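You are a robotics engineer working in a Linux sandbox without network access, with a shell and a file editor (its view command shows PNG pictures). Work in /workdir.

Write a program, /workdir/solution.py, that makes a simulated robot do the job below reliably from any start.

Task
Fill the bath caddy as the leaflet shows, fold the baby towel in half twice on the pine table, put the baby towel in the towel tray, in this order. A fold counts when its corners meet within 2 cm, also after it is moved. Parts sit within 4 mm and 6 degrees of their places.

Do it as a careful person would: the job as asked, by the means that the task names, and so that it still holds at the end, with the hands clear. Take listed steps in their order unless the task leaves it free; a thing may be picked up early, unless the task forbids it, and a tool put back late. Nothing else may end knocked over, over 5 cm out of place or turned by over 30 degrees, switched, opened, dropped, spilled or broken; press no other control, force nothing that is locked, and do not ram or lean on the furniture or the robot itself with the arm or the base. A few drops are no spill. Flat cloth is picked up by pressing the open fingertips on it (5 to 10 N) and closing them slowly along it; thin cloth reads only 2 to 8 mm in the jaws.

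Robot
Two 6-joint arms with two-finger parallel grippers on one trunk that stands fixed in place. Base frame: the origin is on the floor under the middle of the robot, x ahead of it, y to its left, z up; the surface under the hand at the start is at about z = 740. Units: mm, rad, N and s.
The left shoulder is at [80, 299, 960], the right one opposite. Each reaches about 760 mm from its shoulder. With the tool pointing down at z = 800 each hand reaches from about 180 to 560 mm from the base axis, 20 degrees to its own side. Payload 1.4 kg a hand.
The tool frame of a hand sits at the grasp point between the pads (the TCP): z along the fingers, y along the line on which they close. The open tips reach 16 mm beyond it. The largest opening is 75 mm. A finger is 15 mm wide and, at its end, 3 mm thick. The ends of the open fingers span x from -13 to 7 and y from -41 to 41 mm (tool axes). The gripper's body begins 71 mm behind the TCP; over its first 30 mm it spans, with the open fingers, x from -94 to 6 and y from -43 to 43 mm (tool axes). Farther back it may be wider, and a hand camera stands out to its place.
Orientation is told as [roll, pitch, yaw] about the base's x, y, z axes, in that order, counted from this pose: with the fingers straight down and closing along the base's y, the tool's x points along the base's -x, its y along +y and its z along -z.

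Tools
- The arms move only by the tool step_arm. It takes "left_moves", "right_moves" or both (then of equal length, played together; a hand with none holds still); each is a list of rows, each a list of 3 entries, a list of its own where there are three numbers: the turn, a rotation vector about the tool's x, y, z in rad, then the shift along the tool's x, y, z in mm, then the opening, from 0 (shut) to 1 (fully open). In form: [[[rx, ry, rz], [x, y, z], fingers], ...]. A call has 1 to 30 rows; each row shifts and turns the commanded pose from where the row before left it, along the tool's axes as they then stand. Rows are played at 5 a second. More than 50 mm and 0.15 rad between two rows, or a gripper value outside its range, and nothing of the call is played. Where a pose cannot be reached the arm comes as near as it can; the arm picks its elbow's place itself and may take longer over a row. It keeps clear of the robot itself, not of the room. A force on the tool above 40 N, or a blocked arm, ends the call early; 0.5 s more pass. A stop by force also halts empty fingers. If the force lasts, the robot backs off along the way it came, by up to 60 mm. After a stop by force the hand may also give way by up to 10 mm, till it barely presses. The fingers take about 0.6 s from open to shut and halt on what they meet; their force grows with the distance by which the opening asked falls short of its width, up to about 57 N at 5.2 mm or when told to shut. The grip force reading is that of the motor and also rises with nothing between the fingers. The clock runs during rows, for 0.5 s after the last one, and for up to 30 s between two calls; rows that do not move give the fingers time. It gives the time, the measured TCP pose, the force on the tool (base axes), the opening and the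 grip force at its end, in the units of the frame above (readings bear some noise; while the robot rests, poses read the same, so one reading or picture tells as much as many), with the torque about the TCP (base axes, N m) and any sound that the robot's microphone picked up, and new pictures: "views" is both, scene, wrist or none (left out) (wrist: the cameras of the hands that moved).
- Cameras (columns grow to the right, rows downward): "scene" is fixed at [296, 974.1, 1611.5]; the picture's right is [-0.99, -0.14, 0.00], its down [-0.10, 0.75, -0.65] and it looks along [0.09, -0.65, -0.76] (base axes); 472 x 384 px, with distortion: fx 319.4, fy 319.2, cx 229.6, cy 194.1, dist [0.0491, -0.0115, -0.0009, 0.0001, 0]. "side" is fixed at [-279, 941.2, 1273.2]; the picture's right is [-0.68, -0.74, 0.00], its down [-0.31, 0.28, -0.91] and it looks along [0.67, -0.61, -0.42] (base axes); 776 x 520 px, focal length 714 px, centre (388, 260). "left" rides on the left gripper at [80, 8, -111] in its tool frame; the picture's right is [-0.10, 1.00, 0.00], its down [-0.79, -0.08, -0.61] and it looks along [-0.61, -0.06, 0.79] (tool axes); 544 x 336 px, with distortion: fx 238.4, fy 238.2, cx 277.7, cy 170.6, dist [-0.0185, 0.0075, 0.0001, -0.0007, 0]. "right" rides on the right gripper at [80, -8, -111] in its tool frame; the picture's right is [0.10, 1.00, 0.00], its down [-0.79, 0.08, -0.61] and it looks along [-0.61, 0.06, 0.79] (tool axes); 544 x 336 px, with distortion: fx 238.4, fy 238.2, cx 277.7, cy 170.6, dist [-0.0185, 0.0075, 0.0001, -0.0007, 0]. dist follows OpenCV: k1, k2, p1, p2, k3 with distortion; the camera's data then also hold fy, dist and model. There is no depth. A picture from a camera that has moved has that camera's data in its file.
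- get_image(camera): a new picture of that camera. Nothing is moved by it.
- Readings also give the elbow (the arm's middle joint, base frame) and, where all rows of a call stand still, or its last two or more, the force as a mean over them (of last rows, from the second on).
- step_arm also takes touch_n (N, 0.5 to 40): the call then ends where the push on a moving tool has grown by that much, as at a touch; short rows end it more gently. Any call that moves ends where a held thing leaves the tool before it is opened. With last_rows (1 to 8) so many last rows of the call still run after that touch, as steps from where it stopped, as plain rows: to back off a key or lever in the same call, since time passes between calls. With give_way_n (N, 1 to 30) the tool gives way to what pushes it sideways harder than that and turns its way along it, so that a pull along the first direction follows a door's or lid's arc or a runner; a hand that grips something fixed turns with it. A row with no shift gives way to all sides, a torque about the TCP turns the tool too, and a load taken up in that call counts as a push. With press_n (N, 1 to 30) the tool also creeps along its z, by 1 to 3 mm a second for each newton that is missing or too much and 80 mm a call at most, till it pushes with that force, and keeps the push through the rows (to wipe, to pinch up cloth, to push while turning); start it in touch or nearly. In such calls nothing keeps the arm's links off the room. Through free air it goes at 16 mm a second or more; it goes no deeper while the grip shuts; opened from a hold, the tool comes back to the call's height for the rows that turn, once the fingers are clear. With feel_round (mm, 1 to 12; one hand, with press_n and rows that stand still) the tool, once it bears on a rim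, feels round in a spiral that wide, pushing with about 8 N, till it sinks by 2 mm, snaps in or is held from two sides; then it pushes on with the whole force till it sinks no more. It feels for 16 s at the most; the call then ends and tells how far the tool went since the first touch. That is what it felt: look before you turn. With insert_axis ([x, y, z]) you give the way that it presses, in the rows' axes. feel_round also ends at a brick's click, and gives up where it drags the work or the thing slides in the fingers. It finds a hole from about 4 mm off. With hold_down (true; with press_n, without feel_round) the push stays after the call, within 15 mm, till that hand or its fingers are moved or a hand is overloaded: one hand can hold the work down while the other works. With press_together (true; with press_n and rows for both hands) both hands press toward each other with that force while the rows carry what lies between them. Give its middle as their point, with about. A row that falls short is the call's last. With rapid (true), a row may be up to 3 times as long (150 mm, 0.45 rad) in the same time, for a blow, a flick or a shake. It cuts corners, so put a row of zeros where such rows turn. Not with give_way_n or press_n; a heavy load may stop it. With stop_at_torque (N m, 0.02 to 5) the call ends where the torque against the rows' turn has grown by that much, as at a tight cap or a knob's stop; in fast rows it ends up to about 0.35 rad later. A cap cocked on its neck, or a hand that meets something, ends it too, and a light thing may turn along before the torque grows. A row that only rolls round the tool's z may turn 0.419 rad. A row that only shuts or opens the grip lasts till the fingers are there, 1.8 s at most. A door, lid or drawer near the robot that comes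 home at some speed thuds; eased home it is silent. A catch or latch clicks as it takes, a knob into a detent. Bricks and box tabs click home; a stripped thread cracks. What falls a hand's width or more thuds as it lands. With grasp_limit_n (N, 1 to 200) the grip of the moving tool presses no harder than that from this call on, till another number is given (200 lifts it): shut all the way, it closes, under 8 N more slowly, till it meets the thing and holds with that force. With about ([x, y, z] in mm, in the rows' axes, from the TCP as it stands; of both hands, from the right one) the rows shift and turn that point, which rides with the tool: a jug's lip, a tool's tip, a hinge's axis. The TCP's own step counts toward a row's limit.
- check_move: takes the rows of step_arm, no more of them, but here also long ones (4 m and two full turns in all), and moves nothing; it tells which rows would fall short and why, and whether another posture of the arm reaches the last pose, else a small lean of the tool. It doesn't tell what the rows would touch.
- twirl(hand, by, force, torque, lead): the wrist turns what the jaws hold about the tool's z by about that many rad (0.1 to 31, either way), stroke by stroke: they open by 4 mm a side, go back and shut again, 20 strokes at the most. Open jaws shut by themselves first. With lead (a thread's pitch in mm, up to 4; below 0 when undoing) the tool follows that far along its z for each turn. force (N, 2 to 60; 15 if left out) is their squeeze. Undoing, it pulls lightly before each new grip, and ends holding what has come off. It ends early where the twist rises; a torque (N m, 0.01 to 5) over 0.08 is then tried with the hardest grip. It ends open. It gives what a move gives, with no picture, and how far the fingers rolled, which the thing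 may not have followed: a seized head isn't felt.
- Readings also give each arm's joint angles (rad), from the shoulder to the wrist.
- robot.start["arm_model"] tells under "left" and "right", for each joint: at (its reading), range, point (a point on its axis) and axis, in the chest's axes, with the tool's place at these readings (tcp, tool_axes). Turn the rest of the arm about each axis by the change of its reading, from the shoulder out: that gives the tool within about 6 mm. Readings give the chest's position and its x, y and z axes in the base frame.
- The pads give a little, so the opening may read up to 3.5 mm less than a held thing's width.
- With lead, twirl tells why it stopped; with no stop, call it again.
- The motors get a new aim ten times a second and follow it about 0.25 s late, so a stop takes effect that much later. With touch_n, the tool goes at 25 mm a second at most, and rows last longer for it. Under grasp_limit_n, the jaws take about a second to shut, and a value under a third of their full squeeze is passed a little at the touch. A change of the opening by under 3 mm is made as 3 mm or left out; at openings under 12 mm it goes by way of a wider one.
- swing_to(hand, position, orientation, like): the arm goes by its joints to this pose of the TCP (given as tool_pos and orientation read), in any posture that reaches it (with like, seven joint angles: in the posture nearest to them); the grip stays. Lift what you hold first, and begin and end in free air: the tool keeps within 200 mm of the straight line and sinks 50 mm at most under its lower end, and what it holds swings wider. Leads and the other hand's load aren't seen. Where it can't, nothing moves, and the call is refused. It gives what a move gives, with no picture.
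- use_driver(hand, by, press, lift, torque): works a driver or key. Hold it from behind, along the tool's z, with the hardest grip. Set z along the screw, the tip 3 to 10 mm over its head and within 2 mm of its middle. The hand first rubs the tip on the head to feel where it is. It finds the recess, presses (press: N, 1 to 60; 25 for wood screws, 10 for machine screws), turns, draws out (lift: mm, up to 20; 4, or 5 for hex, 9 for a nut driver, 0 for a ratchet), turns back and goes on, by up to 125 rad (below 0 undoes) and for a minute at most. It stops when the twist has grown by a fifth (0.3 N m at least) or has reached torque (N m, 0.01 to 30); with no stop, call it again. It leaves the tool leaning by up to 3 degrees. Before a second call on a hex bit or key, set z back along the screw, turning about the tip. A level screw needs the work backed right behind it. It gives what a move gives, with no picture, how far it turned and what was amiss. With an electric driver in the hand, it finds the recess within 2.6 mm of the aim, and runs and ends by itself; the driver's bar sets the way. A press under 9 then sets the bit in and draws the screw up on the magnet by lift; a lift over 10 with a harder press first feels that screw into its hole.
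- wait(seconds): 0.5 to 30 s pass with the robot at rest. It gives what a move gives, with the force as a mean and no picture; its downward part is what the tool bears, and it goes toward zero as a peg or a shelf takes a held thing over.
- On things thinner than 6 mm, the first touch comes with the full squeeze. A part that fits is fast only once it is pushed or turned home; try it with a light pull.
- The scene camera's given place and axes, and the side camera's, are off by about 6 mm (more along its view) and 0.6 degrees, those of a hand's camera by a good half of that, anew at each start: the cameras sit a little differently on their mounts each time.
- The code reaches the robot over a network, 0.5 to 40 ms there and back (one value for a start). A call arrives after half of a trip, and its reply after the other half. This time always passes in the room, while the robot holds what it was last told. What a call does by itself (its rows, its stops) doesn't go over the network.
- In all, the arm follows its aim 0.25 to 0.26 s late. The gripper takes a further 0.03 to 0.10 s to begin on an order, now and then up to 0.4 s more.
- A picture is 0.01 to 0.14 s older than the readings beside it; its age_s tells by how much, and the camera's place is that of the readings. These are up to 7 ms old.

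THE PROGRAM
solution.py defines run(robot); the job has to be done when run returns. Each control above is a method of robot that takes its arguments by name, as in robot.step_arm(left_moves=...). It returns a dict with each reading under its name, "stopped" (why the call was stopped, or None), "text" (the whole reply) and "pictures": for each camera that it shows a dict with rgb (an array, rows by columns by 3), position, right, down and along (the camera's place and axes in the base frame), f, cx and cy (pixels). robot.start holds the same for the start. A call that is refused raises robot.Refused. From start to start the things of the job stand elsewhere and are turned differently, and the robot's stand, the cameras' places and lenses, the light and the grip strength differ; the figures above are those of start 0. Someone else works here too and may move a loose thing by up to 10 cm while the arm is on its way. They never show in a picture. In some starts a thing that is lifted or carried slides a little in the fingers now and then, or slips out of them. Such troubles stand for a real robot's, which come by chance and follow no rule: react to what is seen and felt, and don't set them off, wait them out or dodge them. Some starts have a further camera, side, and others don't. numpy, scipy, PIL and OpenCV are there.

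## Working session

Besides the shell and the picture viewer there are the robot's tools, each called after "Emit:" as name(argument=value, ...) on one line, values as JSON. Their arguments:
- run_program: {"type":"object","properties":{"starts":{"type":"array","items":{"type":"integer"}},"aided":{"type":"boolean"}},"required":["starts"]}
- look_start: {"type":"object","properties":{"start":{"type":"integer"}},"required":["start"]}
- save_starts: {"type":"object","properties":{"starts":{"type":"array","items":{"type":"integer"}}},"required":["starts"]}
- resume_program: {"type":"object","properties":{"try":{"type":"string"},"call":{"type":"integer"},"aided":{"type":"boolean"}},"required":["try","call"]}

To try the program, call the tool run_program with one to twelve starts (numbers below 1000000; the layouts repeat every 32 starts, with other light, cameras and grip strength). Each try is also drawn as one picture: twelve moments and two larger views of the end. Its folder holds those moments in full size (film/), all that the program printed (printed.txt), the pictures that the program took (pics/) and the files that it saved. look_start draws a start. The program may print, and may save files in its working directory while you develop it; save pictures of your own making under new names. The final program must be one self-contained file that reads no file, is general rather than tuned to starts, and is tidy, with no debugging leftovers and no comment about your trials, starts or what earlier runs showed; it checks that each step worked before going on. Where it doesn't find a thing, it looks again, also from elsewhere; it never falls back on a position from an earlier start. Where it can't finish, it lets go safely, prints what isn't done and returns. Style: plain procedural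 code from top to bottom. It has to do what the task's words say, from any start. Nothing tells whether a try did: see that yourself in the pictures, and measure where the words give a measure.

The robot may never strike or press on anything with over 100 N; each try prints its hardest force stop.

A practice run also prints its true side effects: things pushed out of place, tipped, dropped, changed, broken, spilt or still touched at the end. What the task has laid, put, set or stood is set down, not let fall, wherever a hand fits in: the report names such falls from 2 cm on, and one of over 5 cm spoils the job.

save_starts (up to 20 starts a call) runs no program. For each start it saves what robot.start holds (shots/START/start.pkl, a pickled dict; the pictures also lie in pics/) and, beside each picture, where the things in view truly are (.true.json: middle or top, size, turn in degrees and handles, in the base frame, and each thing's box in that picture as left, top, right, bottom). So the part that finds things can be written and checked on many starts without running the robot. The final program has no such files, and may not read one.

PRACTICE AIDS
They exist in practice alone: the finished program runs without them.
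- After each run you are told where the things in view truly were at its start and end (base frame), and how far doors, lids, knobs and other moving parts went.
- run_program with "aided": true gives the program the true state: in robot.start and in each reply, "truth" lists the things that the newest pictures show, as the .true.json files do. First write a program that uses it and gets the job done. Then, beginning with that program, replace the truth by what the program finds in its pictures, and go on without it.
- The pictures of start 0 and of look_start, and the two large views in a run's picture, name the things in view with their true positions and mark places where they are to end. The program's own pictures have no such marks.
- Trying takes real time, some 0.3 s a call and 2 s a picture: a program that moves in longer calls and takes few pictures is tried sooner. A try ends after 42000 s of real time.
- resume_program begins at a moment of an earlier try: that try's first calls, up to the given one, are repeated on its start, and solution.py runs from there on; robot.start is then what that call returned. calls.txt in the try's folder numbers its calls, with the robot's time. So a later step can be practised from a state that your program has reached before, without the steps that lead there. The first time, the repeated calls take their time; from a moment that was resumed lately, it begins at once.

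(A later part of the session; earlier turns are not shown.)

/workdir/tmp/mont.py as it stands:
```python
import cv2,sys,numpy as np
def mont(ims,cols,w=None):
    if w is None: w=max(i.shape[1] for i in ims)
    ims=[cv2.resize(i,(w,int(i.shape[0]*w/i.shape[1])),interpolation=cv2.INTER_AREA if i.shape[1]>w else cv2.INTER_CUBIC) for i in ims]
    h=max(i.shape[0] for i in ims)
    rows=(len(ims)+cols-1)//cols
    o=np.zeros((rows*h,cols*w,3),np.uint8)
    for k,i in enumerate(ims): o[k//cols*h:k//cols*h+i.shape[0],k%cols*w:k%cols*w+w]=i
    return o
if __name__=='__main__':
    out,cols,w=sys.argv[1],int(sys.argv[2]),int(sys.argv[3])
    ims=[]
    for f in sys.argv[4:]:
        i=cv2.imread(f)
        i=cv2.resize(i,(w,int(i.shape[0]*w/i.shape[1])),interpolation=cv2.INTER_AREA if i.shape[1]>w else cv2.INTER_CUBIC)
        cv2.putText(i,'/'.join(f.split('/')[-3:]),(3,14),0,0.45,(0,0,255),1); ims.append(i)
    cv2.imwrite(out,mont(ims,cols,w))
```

```bash
cd /workdir && python3 tmp/ts.py 071 | head -100
```

```text
071_start0
  F1 @73 85 [2.3, 2.4] [-0.1, 0.2] l s0.10  c0.0 L(-15  14) R(  5  23) z[10.  8.]
  fold2 @116 L2(-16  12) L3(  4   1) L4(  0  -3) z[10. 12. 19.] max 23 125 [4.1] [-0.05] r s0.25 d120 c0.3 g L(-16  13) R(  9  19)
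  grip  @152 L2(-16  13) L3(  4   3) L4(  2  -1) z[10. 12. 18.] max 23 165 [8.4] [-0.05] r s0.30 d c0.1
  tray  @152 L2(-18   3) L3(  4   1) L4( 13 -14) z[14. 16. 19.] max 35 
    box [-89 -80] [83 47] centre [ 0 -13 12] tray moved [0. 0.] 
071_start8
  F1 @80 92 [2.2, 2.9] [-0.15, 0.2] l s0.10  c0.1 L( -7  12) R( 19  23) z[10. 17.]
    TROUBLE 126 a pose is out of reach
071_start9
  F1 @74 86 [2.7, 2.9] [0.15, 0.5] l s0.10  c1.5 L( -4   4) R(  9  15) z[ 9. 21.]
  fold2 @118 L2( -5   4) L3( -1 -33) L4( -9 -49) z[ 9. 14. 27.] max 53 127 [3.2] [0.0] r s0.25 d90 c0.2 g L( -5   4) R( 13  14)
    MESS
071_start12
  F1 @103 115 [3.5, 2.9] [-0.05, 0.25] l s0.10  c0.1 L( -5   9) R( 14  19) z[11. 19.]
  fold2 @146 L2( -6   4) L3(  3   4) L4(-19  -8) z[ 8.  9. 23.] max 25 155 [4.5] [-0.05] l s0.17 d0 c0.4 g L( -6   4) R( 20   4)
  grip  @182 L2( -6   5) L3(  2   6) L4(-19  -8) z[ 7.  8. 23.] max 26 195 [8.3] [0.0] r s0.30 d c0.0
  tray  @182 L2( -3   3) L3(  4   3) L4(-16 -14) z[12. 14. 27.] max 26 
    box [-87 -70] [83 56] centre [ 0 -9 12] tray moved [0. 0.] 
071_start15
  F1 @101 113 [2.4, 2.8] [-0.05, 0.25] l s0.10  c0.1 L( -8   9) R( 14  23) z[11. 19.]
  fold2 @144 L2(-10   9) L3( -2   3) L4(-20   0) z[10.  7. 24.] max 20 153 [3.6] [-0.2] l s0.05 d0 c6.4 g L(-10   8) R( 25  16)
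  grip  @180 L2( -9   9) L3( -1   3) L4(-19   1) z[ 9.  7. 24.] max 19 193 [8.0] [0.0] r s0.30 d c0.0
  tray  @180 L2( -8   6) L3(  1   3) L4( -5 -11) z[12. 12. 28.] max 18 
    box [-78 -80] [92 51] centre [ 9 -9 12] tray moved [ 1. -4.] 
071_start16
  F1 @101 113 [3.2, 3.0] [0.2, 0.65] l s0.10  c3.1 L( -6   5) R(  8  14) z[ 9. 20.]
    TROUBLE 163 a pose is out of reach
071_start18
  F1 @100 113 [2.6, 2.6] [-0.15, 0.2] l s0.10  c0.0 L( -3  11) R( 18  22) z[10. 18.]
  fold2 @145 L2( -6  11) L3(  1  13) L4(-17   0) z[ 8. 10. 22.] max 22 154 [4.3] [-0.05] l s0.05 d0 c0.1 g L( -5  11) R( 29  18)
  grip  @181 L2( -5  10) L3(  1  13) L4(-16   2) z[ 7.  9. 22.] max 21 194 [8.2] [-0.05] r s0.30 d c0.1
  tray  @181 L2( -5   3) L3(  1   8) L4( -3 -12) z[13. 15. 26.] max 21 
    box [-87 -82] [85 51] centre [ 1 -13 13] tray moved [0. 0.] 
071_start19
    REGAIN 29 left None [  8.   20.1 -24.2  21.8 -12.4  19.8]
  F1 @80 92 [2.3, 2.6] [-0.15, 0.15] l s0.10  c0.0 L(-12  13) R(  5  19) z[11.  8.]
  fold2 @123 L2(-13  11) L3(  9 -42) L4( -7 -84) z[11. 16. 19.] max 95 132 [3.9] [-0.05] r s0.22 d120 c1.0 g L(-12  12) R( 13  15)
    MESS
071_start20
  F1 @77 90 [2.2, 2.5] [-0.15, 0.15] l s0.10  c0.0 L( -6  10) R( 15  20) z[10. 17.]
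  fold2 @122 L2( -6   9) L3(  2  10) L4(-14   2) z[ 8.  9. 23.] max 18 131 [4.3] [0.0] r s0.25 d30 c0.1 g L( -6  10) R( 21  16)
  grip  @158 L2( -6   9) L3(  2  11) L4(-14   4) z[ 7.  9. 23.] max 17 171 [8.4] [-0.25] r s0.30 d c3.2
  tray  @158 L2( -9   4) L3( -4   9) L4( -3  -7) z[11. 15. 26.] max 16 
    box [-91 -87] [79 49] centre [ 1 -23 13] tray moved [0. 0.] 
071_start23
  F1 @73 85 [3.0, 2.7] [0.2, 0.6] l s0.10  c2.5 L( -8  15) R( 16  25) z[10. 14.]
    REGAIN 124 right None [ -8.5  53.5  38.  -77.3 -16.9  12.8]
    TROUBLE 127 the towel's edge was not caught
    REGAIN 155 right None [ -7.8  49.8  39.9 -81.   12.3  15.3]
    TROUBLE 158 the towel's edge was not caught
    TROUBLE 197 a pose is out of reach
071_start26
  F1 @74 86 [2.4, 2.7] [-0.1, 0.2] l s0.10  c0.0 L(-10  11) R( 15  25) z[11. 20.]
  fold2 @117 L2(-12  10) L3(  5  -1) L4(-15  -2) z[11.  6. 23.] max 20 126 [5.1] [-0.05] r s0.25 d150 c0.4 g L(-11  10) R( 24  21)
  grip  @153 L2(-11  10) L3(  6  -1) L4(-14   0) z[11.  5. 23.] max 20 166 [7.8] [-0.05] r s0.30 d c0.1
  tray  @153 L2( -6  11) L3(  6  -2) L4( -2 -18) z[14.  9. 25.] max 29 
    box [-94 -78] [81 51] centre [ 0 -13 12] tray moved [0. 0.] 
071_start31
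    REGAIN 102 left None [ 562.9 -294.  -766.4 1216.5  -31.5 -923.7]
    REGAIN 107 right None [-591.6 -365.9 -319.4  964.6  146.2 1036.1]
  F1 @146 158 [2.6, 2.6] [-0.15, 0.15] l s0.10  c0.0 L( -6  15) R(  6  20) z[11.  8.]
  fold2 @189 L2( -6  13) L3(  2   6) L4( -2  -1) z[10. 15. 20.] max 15 198 [4.3] [-0.1] l s0.25 d0 c0.9 g L( -6  13) R( 11  17)
  grip  @225 L2( -6  14) L3(  2   8) L4(  0   0) z[10. 14. 20.] max 15 238 [8.2] [-0.3] r s0.30 d c2.8
  tray  @225 L2( -7   7) L3(  2   7) L4( 11  -4) z[14. 19. 24.] max 21 
    box [-89 -87] [88 49] centre [ 0 -12 12] tray moved [0. 0.] 
```

```bash
cd /workdir && cat tmp/tv.py; grep -h "END" runs/071*/log.txt; ls runs/071_start20; cat dev/watch.py | head -60
```

```text
# tv.py RUN:n,n ... : zoomed crops of saved hand views round the towel, upright
from data import *
from mont import mont
ims=[]
for arg in sys.argv[1:]:
    run,idx=arg.split(':')
    have=sorted(int(f.split('/v')[-1][:-4]) for f in glob.glob('/workdir/runs/%s/v*.pkl'%run))
    for n in idx.split(','):
        n=min(have,key=lambda k:abs(k-int(n)))
        v,T=pickle.load(open('/workdir/runs/%s/v%s.pkl'%(run,n),'rb'));v=unpack(v);im=v.rgb[...,::-1].copy()
        t=next((t for t in T if t['name']=='baby towel'),None)
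        if t is None: continue
        px=project(v,np.array(t['corners'],float)).clip(0,[543,335]);m=(px.min(0)+px.max(0))/2;w=min(max(np.ptp(px,axis=0)*[1,1.33])*1.35+20,440);m=m.clip([w/2,w*.375],[544-w/2,336-w*.375])
        im=cv2.resize(cv2.getRectSubPix(im,(int(w),int(w*.75)),(float(m[0]),float(m[1]))),(400,300),interpolation=cv2.INTER_CUBIC)
        for k,q in enumerate(project(v,np.array(t['own_corners'],float))):
            x,y=((q-m)*400/int(w)+[200,150]).clip(-999,999).astype(int);cv2.circle(im,(int(x),int(y)),2,[(0,255,0),(0,255,255),(0,0,255),(255,255,255)][k],-1)
        im=im[::-1,::-1].copy();cv2.putText(im,run[-2:]+' %d'%n,(5,15),0,.5,(0,0,255));ims.append(im)
cv2.imwrite('/workdir/tmp/a.png',mont(ims,min(4,len(ims))))
END 183
END 213
END 211
END 212
END 189
END 184
END 256
calls.txt
film
film.png
log.txt
pics
printed.txt
solution.py
state101.pkl
state105.pkl
state122.pkl
state132.pkl
state134.pkl
state138.pkl
state142.pkl
state158.pkl
state172.pkl
state174.pkl
state176.pkl
state180.pkl
state184.pkl
state189.pkl
state53.pkl
state77.pkl
state91.pkl
state93.pkl
state95.pkl
v109.pkl
v114.pkl
v118.pkl
v122.pkl
v128.pkl
v136.pkl
v146.pkl
v150.pkl
v154.pkl
v158.pkl
v162.pkl
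v168.pkl
v178.pkl
v189.pkl
v57.pkl
v61.pkl
v65.pkl
v69.pkl
v73.pkl
v77.pkl
v85.pkl
v87.pkl
v97.pkl
v99.pkl

# ---- dev: the free hand watches
def watch(arm,world,target,yaw,lean=0.55,dist=330):
    for l in np.arange(lean,1.2,.05):
        R=tool_axes(yaw,l);ray=R@unit(np.array([-.32,0,.95]));p=target-dist*ray-R@arm.mount[0]
        if reaches(arm,p,R,.05): break
    arm.grip=1.0;follow((arm,travel(arm,world,(p,R))),rest=2);G.w=arm;G.target=target;G.ims=[]
def shot(tag):
    v=look(G.w);t=tw(G.truth);c=np.array(t['own_corners'],float);G.c=c;G.t=t
    m=project(v,G.target)[0].clip([130,85],[414,251]);im=v.rgb[...,::-1].copy()
    im=cv2.resize(cv2.getRectSubPix(im,(260,170),(float(m[0]),float(m[1]))),(520,340),interpolation=cv2.INTER_CUBIC)
    for k,px in enumerate(project(v,c)):
        x,y=((px-m)*2+[260,170]).astype(int);cv2.circle(im,(int(x),int(y)),2,[(0,255,0),(0,255,255),(0,0,255),(255,255,255)][k],-1)
    im=im[::-1,::-1].copy();cv2.putText(im,tag,(5,15),0,.5,(0,0,255));G.ims.append(im);from mont import mont;cv2.imwrite('watch.png',mont(G.ims,3 if len(G.ims)<10 else 4,520 if len(G.ims)<10 else 400))
    P('SHOT',tag,G.robot.n,c[3,:2].astype(int),'c0',(c[0]-c[3])[:2].astype(int),'c2',(c[2]-c[3])[:2].astype(int),'c1-c2',(c[1]-c[2]).astype(int),'z2',c[2,2]-740,t['top_z']-740,'max %.0f'%max(np.linalg.norm((a-b)[:2]) for a in c for b in c))
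def shut_moving(arm,pose,inward,travel,opening,depth,rows=4,rise=0):
    p,R=pose;p=p-depth*(UP+0.3*rot_z(heading(arm,p))[:,0])
    cm,_=with_leads(arm,line(arm,(p,R),(p+travel*inward+rise*UP,R),1,count=rows))
    grips=[w/75 if w>12 else 0 for w in np.linspace(opening,0,rows+1)[1:]]
    try: play([(arm,cm+cm[-1:],grips+[0])],grasp_limit_n=200)
    except Trouble as e: P('stop',e);set_jaws([arm],0)
def true_right_edge(c,h=7):
    ey=unit((c[3]-c[2])*[1,1,0]);ex=np.cross(ey,UP);p=c[2]-85*ex;p[2]=740+h
    return p,rot_z(np.arctan2(ey[1],ey[0]))
def full(arm,tag):
    v=look(arm);t=tw(G.truth);im=cv2.resize(v.rgb[...,::-1],None,fx=1.45,fy=1.45,interpolation=cv2.INTER_CUBIC)
    if t:
        for k,px in enumerate(project(v,np.array(t['own_corners'],float))): cv2.circle(im,tuple(int(x) for x in (px*1.45).clip(-99,999)),3,[(0,255,0),(0,255,255),(0,0,255),(255,255,255)][k],-1)
    im=im[::-1,::-1].copy();cv2.putText(im,tag,(5,15),0,.5,(0,0,255));G.ims.append(im);from mont import mont;cv2.imwrite('watch.png',mont(G.ims,2,788))
def variant(table):
    import os
    f='/workdir/tmp/variant.txt';k=int(open(f).read());open(f,'w').write(str(k+1));P('VARIANT',k,table[k%len(table)]);return table[k%len(table)]
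def layers(tag,yaw):
    if getattr(G,'w',None) is not None and G.pics:
        _P=globals()['P'];globals()['P']=lambda *a:None;shot(tag);globals()['P']=_P
    else:
        t=tw(G.robot.get_image(camera='scene')['truth']) or tw(G.robot.get_image(camera='right')['truth']);G.c=np.array(t['own_corners'],float);G.t=t
    c=G.c;r=(c-c[3])@rot_z(yaw);f=lambda v:'(%3d %3d)'%tuple(np.round(v[:2]))
    P('%-7s L2%s L3%s L4%s S %2.0f max %2.0f z'%(tag,f(r[0]),f(r[1]),f(r[2]),r[0,1]+r[1,1]-r[2,1],max(np.linalg.norm((a-b)[:2]) for a in c for b in c)),(c[:,2]-740).astype(int),'top',G.t['top_z']-740,'w',[a.width for a in G.robot.arms],c[3,:2])
G.pics=False
def shut(arm,pose,way,opening,depth,rows=4):
    p,R=pose;p=p-depth*(UP+0.3*rot_z(heading(arm,p))[:,0])
    if not np.any(way): return set_jaws([arm],0)
    cm,_=with_leads(arm,line(arm,(p,R),(p+way,R),1,count=rows))
    grips=[w/75 if w>12 else 0 for w in np.linspace(opening,0,rows+1)[1:]]
    try: play([(arm,cm+cm[-1:],grips+[0])],grasp_limit_n=200)
    except Trouble as e: P('stop',str(e)[:60]);set_jaws([arm],0)
def scoop_shut(arm,world,frame,steps,aside,depth,rows=2):
    """steps: (opening, scoop, bite)"""
    S=obstacles(world);poses=[]
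    for w,s,b in steps:
        p,R=cloth_pose(arm,S,placed(np.array([b,0,0.]),frame),frame[1][:,0],s,aside,w).pose
        poses.append((p,R))
    press_on([arm],poses[:1],depth)
    poses=[(p-depth*(UP+0.3*rot_z(heading(arm,p))[:,0]),R) for p,R in poses]
    qs=[q for a,b in zip(poses,poses[1:]) for q in line(arm,a,b,1,PINCH,rows)]
    ws=np.interp(np.arange(1,len(qs)+1)/rows,range(len(steps)),[s[0] for s in steps])
    cm=with_leads(arm,qs)[0] if qs else []
    try: play([(arm,cm+(cm[-1:] or [arm.command])*3,list(ws/75)+[steps[-1][0]/75,0,0])],grasp_limit_n=200)
    except Trouble as e: P('stop',str(e)[:70]);set_jaws([arm],0)
```

```bash
cd /workdir/tmp && python3 tv.py 071_start20:189,122 071_start0:183,116 071_start12:213,146 071_start15:211,144 071_start18:212,145 071_start26:184 071_start31:256
```

```text
(no output)
```

View /workdir/tmp/a.png

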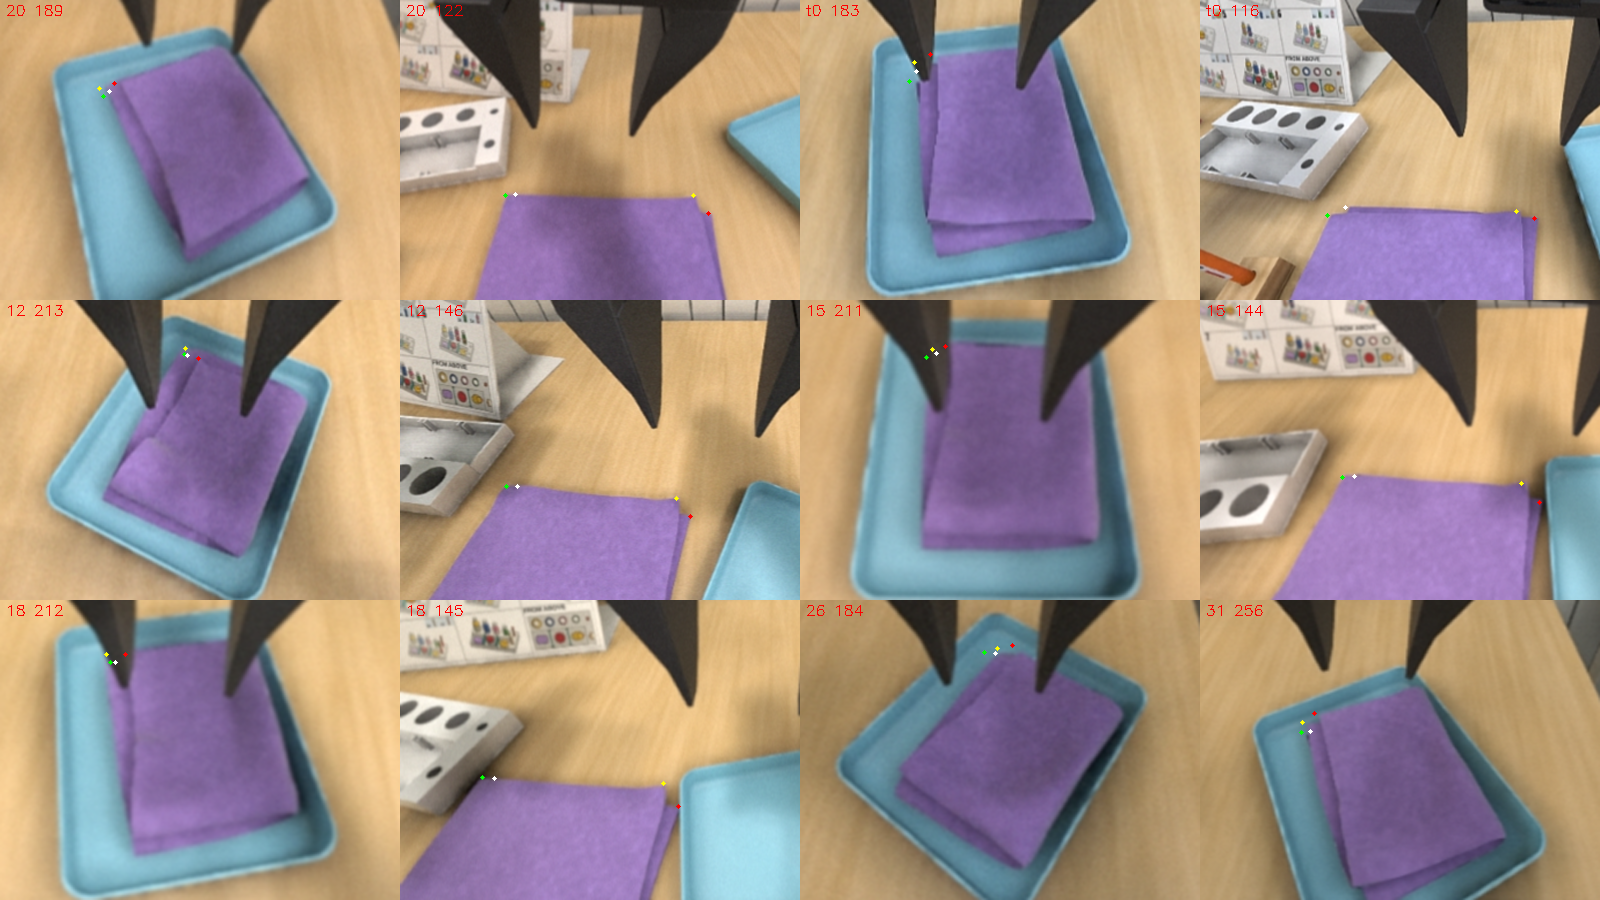

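```bash
cd /workdir && cat > tmp/hl.py <<'E'
import sys,glob,numpy as np
np.set_printoptions(precision=0,suppress=True,linewidth=200)
for run in sys.argv[1].split(','):
  for d in sorted(glob.glob('/workdir/runs/%s*'%run),key=lambda d:int(d.split('start')[-1]))[:int(sys.argv[2])]:
    out=[]
    for l in open(d+'/log.txt'):
        if l.startswith('SNAP') and '[' in l:
            tag=l.split()[1];c=np.array(l[l.index('[')+1:l.index(']')].split(),float).reshape(4,3)
            out.append('%s %.0f/%.0f z%.0f,%.0f,%.0f,%.0f t%s'%(tag[:2],np.linalg.norm(c[0]-c[1]),np.linalg.norm(c[3]-c[2]),*(c[:,2]-740),l[l.index(']')+1:].split()[0][1:]))
            if tag=='fold1' and abs(c[0,0]-c[3,0])<100: break
    print(d[-7:],' | '.join(out[-6:]))
E
python3 tmp/hl.py 071,056 12
```

```text
_start0 fl 259/226 z3,3,3,3 t70.0 | gr 236/259 z6,13,3,3 t55.0 | ca 244/259 z18,24,3,3 t65.0 | ca 245/259 z163,170,3,3 t12.0 | ca 244/259 z38,49,3,3 t89.0 | fo 251/259 z10,8,3,3 t58.0
_start8 fl 259/225 z3,3,3,3 t70.0 | gr 239/259 z3,2,3,3 t58.0 | ca 241/259 z14,14,3,3 t66.0 | ca 243/258 z158,162,3,3 t13.0 | ca 242/259 z40,42,3,3 t94.0 | fo 250/259 z10,17,3,3 t59.0
_start9 fl 259/226 z3,3,3,3 t70.0 | gr 241/260 z7,2,3,3 t58.0 | ca 248/260 z12,14,3,3 t65.0 | ca 249/258 z158,159,3,3 t10.0 | ca 247/259 z36,37,3,3 t88.0 | fo 248/259 z9,21,3,3 t61.0
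start12 fo 255/259 z3,3,3,3 t47.0 | gr 237/259 z3,2,3,3 t57.0 | ca 240/259 z16,15,3,3 t67.0 | ca 241/258 z160,161,3,3 t13.0 | ca 240/258 z37,38,3,3 t90.0 | fo 248/258 z11,19,3,3 t59.0
start15 fo 255/259 z3,3,3,3 t47.0 | gr 236/256 z7,2,3,3 t57.0 | ca 242/256 z21,13,3,3 t71.0 | ca 243/259 z166,161,3,3 t18.0 | ca 242/259 z42,37,3,3 t93.0 | fo 246/259 z11,19,3,3 t59.0
start16 fo 255/260 z3,3,3,3 t47.0 | gr 241/260 z8,1,3,3 t56.0 | ca 250/260 z14,15,3,3 t67.0 | ca 250/258 z159,159,3,3 t11.0 | ca 249/259 z37,35,3,3 t87.0 | fo 250/259 z9,20,3,3 t60.0
start18 fo 255/260 z3,3,3,3 t47.0 | gr 232/259 z7,2,3,3 t58.0 | ca 234/259 z21,13,3,3 t65.0 | ca 235/259 z166,160,3,3 t12.0 | ca 235/259 z44,39,3,3 t91.0 | fo 248/259 z10,18,3,3 t59.0
start19 fl 259/226 z3,3,3,3 t70.0 | gr 251/254 z8,18,3,3 t58.0 | ca 257/254 z17,33,3,3 t73.0 | ca 257/259 z162,174,3,3 t14.0 | ca 256/259 z38,54,3,3 t94.0 | fo 253/259 z11,8,3,3 t58.0
start20 fl 260/226 z3,3,3,3 t70.0 | gr 240/259 z4,1,3,3 t58.0 | ca 246/259 z14,11,3,3 t63.0 | ca 245/259 z161,156,3,3 t12.0 | ca 244/259 z39,38,3,3 t90.0 | fo 250/259 z10,17,3,3 t60.0
start23 fl 259/225 z3,3,3,3 t71.0 | gr 238/259 z9,2,3,3 t58.0 | ca 246/259 z17,13,3,3 t64.0 | ca 248/258 z162,160,3,3 t11.0 | ca 245/258 z41,36,3,3 t88.0 | fo 250/258 z10,14,3,3 t60.0
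start26 fl 259/226 z3,3,3,3 t70.0 | gr 240/259 z6,2,3,3 t58.0 | ca 242/259 z19,14,3,3 t66.0 | ca 243/258 z164,159,3,3 t12.0 | ca 241/258 z41,36,3,3 t89.0 | fo 246/258 z11,20,3,3 t60.0
start31 fo 251/259 z8,3,3,3 t50.0 | gr 242/260 z18,16,3,3 t58.0 | ca 251/260 z33,31,3,3 t73.0 | ca 253/259 z179,176,3,3 t19.0 | ca 252/259 z56,51,3,3 t97.0 | fo 254/259 z11,8,3,3 t57.0
_start9 fl 259/226 z3,3,3,3 t70.0 | gr 243/260 z8,2,3,3 t58.0 | ca 246/258 z156,162,3,3 t14.0 | ca 243/260 z33,42,3,3 t92.0 | fo 252/260 z9,18,3,3 t60.0
start12 fl 259/225 z3,3,3,3 t71.0 | fo 253/256 z3,3,3,3 t60.0
start15 tr 252/257 z3,3,3,3 t57.0 | af 255/257 z3,3,3,3 t57.0 | gr 233/259 z7,2,3,3 t57.0 | ca 238/259 z160,164,3,3 t17.0 | ca 236/258 z35,43,3,3 t95.0 | fo 247/258 z5,7,3,3 t60.0
start18 fl 260/226 z3,3,3,3 t70.0 | fo 253/259 z3,3,3,3 t50.0 | gr 233/259 z4,2,3,3 t58.0 | ca 234/258 z163,160,3,3 t15.0 | ca 233/258 z40,37,3,3 t92.0 | fo 249/258 z11,20,3,3 t60.0
start19 fl 259/226 z3,3,3,3 t70.0 | gr 248/255 z7,20,3,3 t60.0 | ca 254/259 z163,174,3,3 t14.0 | ca 253/259 z37,52,3,3 t92.0 | fo 252/259 z11,10,3,3 t54.0
start20 fl 260/226 z3,3,3,3 t70.0 | gr 241/258 z5,2,3,3 t54.0 | ca 245/259 z161,159,3,3 t11.0 | ca 243/259 z39,36,3,3 t86.0 | fo 249/259 z10,16,3,3 t56.0
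start23 fl 259/225 z3,3,3,3 t71.0 | gr 244/259 z8,2,3,3 t58.0 | ca 241/259 z159,162,3,3 t24.0 | ca 242/259 z36,42,3,3 t97.0 | fo 245/260 z9,15,3,3 t59.0
start26 fl 259/226 z3,3,3,3 t70.0 | gr 249/257 z3,15,3,3 t57.0 | ca 250/259 z160,173,3,3 t18.0 | ca 248/259 z37,52,3,3 t95.0 | fo 252/259 z10,10,3,3 t54.0
```

```bash
cd /workdir && cat tmp/t1.py | head -30; python3 tmp/t1.py 071,056 | cut -c1-220; sed -n 1,16p runs/071_start19/log.txt | cut -c1-220
```

```text
import sys,re,glob,numpy as np
def f(v): return '('+' '.join('%3d'%x for x in np.round(v))+')'
def nums(s): return np.array(re.findall(r'-?\d+\.?\d*',s),float)
for run in sys.argv[1].split(','):
  for d in sorted(glob.glob('/workdir/runs/%s*'%run),key=lambda d:int(d.split('start')[-1])):
    L=open(d+'/log.txt').read().split('\n')
    ks=[i for i,l in enumerate(L) if l.startswith('SNAP fold1')]
    if not ks: continue
    i=ks[-1];C=lambda l:nums(l[l.index('[')+1:l.index(']')]).reshape(4,3)
    c=C(L[i]);e=c[3]-c[2];a=np.arctan2(e[1],e[0])-np.pi/2;R=np.array([[np.cos(a),-np.sin(a),0],[np.sin(a),np.cos(a),0],[0,0,1]])
    back=L[:i][::-1];k=C(next(l for l in back if l.startswith('SNAP carry')));m=nums(next(l for l in back if l.startswith(' CARRY')))[1:].reshape(2,6)
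    ed=[l for l in back if l.startswith(' EDGE')][:2];tr=[nums(l[l.index('true'):]).reshape(-1,3)[:,1:] if 'true' in l else np.zeros((2,2)) for l in ed]
    g=next(l for l in back if l.startswith(' GRIP'));gm=nums(g[g.index("[('"):]).reshape(2,5)
    print(d[-11:].replace('_start',' '),'near',f(tr[1].ravel()),'pr',f(gm[:,:3].ravel()),'far',f(tr[0].ravel()),'miss',f(m[:,1:4].ravel()),'knot',f((k[0]-k[3])@R),f((k[1]-k[2])@R),'end',f((c[0]-c[3])@R),f((c[1]-c[2])@R),'w %d'%np.linalg.norm(e),f(m[:,5]))
/071 0 near (  0 132   1 -127) pr ( -4   2   0  -2  -3   1) far ( -1 128  -1 -131) miss (  0  -7  -1   3  10   2) knot (-30  11  35) (-23  26  46) end (-15  14   7) (  5  23   5) w 259 (-10  20)
/071 8 near (  1 130   0 -128) pr ( -2   0   2   0  -2   1) far (  4 131  -1 -127) miss (  2  -6   3   2  12   4) knot (-30  10  37) (-24  28  39) end ( -7  12   7) ( 19  23  14) w 259 (-15  20)
/071 9 near (  0 131   0 -128) pr ( -3   2   0   0  -3   3) far (  5 129   0 -129) miss (  2  -8  -1   0   7   2) knot (-23  10  33) (-28  22  34) end ( -4   4   6) (  9  15  18) w 259 ( 15  48)
071 12 near (  0 129  -4 -126) pr ( -4   2  -1  -2  -2   1) far (  5 129   1 -129) miss (  0  -7  -2   2   7   1) knot (-29   6  34) (-24  24  35) end ( -5   9   8) ( 14  19  16) w 257 ( -5  25)
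071 15 near ( -1 130  -2 -125) pr ( -2   3  -4  -1  -2   3) far (  4 129   1 -130) miss (  1  -6   0   3   7   1) knot (-27  10  39) (-23  26  34) end ( -8   9   8) ( 14  23  16) w 258 ( -5  25)
071 16 near (  0 129   1 -126) pr ( -1   1   1  -2  -2   3) far (  3 125   2 -134) miss ( -1  -3   0   1   2   1) knot (-27  10  34) (-23  21  32) end ( -6   5   6) (  8  14  17) w 259 ( 20  60)
071 18 near ( -1 127  -3 -128) pr ( -5   2   0  -2  -1   1) far (  3 130   0 -129) miss (  5  -5   0   3  11   4) knot (-24   3  41) (-24  27  36) end ( -3  11   7) ( 18  22  15) w 258 (-15  20)
071 19 near ( -1 128   1 -131) pr ( -4  -1   0  -3  -1  -2) far ( -1 130  -1 -129) miss (  0  -5   0   1   8   3) knot (-28  15  35) (-27  19  51) end (-12  13   8) (  5  19   5) w 259 (-15  15)
071 20 near ( -1 132   1 -128) pr ( -1   2   0  -2   0   2) far (  0 129   0 -130) miss (  3  -8   2   4   8   3) knot (-27   7  36) (-27  22  35) end ( -6  10   7) ( 15  20  14) w 259 (-15  15)
071 23 near ( -2 130   3 -130) pr ( -3   1  -1  -1  -3   5) far (  0 132   0 -126) miss (  3  -8   2   1   7   1) knot (-26  14  38) (-26  27  33) end ( -8  15   7) ( 16  25  11) w 258 ( 20  56)
071 26 near (  2 129   5 -130) pr ( -5   2  -2  -1  -3   1) far ( -4 128  -2 -130) miss (  3  -8   1   3   9   1) knot (-28  11  38) (-24  28  33) end (-10  11   8) ( 15  25  17) w 258 (-10  20)
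071 31 near (  0 123   0 -128) pr ( -2   0  -4  -3  -7  -3) far (  0 134  -2 -125) miss (  2  -5   1   1  -1  -1) knot (-28  16  53) (-24  23  48) end ( -6  15   8) (  6  20   5) w 259 (-15  15)
/056 9 near (  0 131   1 -128) pr ( -2   2   2   0  -2   4) far (  5 126   2 -132) miss (  2  -5   0   5   7   1) knot (-22   1  30) (-22  18  39) end (  0  -3   6) ( 13   5  15) w 260 (-15  15)
REGAIN 29 left None [  8.   20.1 -24.2  21.8 -12.4  19.8]
SNAP flat 60 [410 192 743 403 -67 743 740 -54 743 748 172 743] 770.0 0.95
TRAY 64 [ 543.  -217.3] yaw -13.8 (array([-0. , -1.3]), np.float64(-0.8))
 BOX 80 [580.  62.] 0.0 [364. 256.] 0
STAGE 0 80
 EDGE 80 [403.5  63.4] yaw -1.9 half 127.5 moved [1.9 0.8] true [(0, 2, 129), (1, 4, -130)]
 lane [313.3  51.4] [ -0. -15.]
 EDGE 89 [406.4  63.6] yaw -1.9 half 127.9 moved [2.8 0.3] true [(0, -1, 128), (1, 1, -131)]
 GRIP 92 [2.3, 2.6] [-0.15, 0.15] l s0.10  c0.0 [('l', array([-4.3, -1. ,  0.5]), array([  9.4, -15.3])), ('r', array([-2.8, -0.8, -2.5]), array([10.4, 14.6]))]
SNAP grip 93 [423 188 748 410 -62 758 730 -74 743 737 180 743] 758.0 0.98
 CARRY 94 [('l', 2.3, array([ 1.9, -5.5,  1.9]), array([  4.4, -15.1])), ('r', 2.3, array([5.2, 7.7, 4.4]), array([ 5.4, 14.8]))]
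SNAP carry 95 [423 194 757 416 -62 773 730 -74 743 737 180 743] 773.0 0.96
 CARRY 96 [('l', 2.3, array([ 6.2, -4.3,  0.9]), array([ -0.5, -14.9])), ('r', 2.3, array([6.8, 5.6, 1.7]), array([ 0.5, 14.9]))]
SNAP carry 97 [259 182 902 253 -75 914 491 -87 743 496 172 743] 914.0 0.73
 EDGE 101 [492.5  43.2] yaw -1.2 half 126.0 moved [-10.4   2.2] true [(2, -1, 130), (3, -1, -129)]
 CARRY 102 [('l', 2.3, array([-0.2, -5.3,  0.4]), array([ -0.3, -14.9])), ('r', 2.3, array([1.1, 8. , 3.3]), array([ 0.3, 14.9]))]Traceback (most recent call last):
  File "/workdir/tmp/t1.py", line 11, in <module>
    back=L[:i][::-1];k=C(next(l for l in back if l.startswith('SNAP carry')));m=nums(next(l for l in back if l.startswith(' CARRY')))[1:].reshape(2,6)
                         ~~~~^^^^^^^^^^^^^^^^^^^^^^^^^^^^^^^^^^^^^^^^^^^^^^^
StopIteration
```

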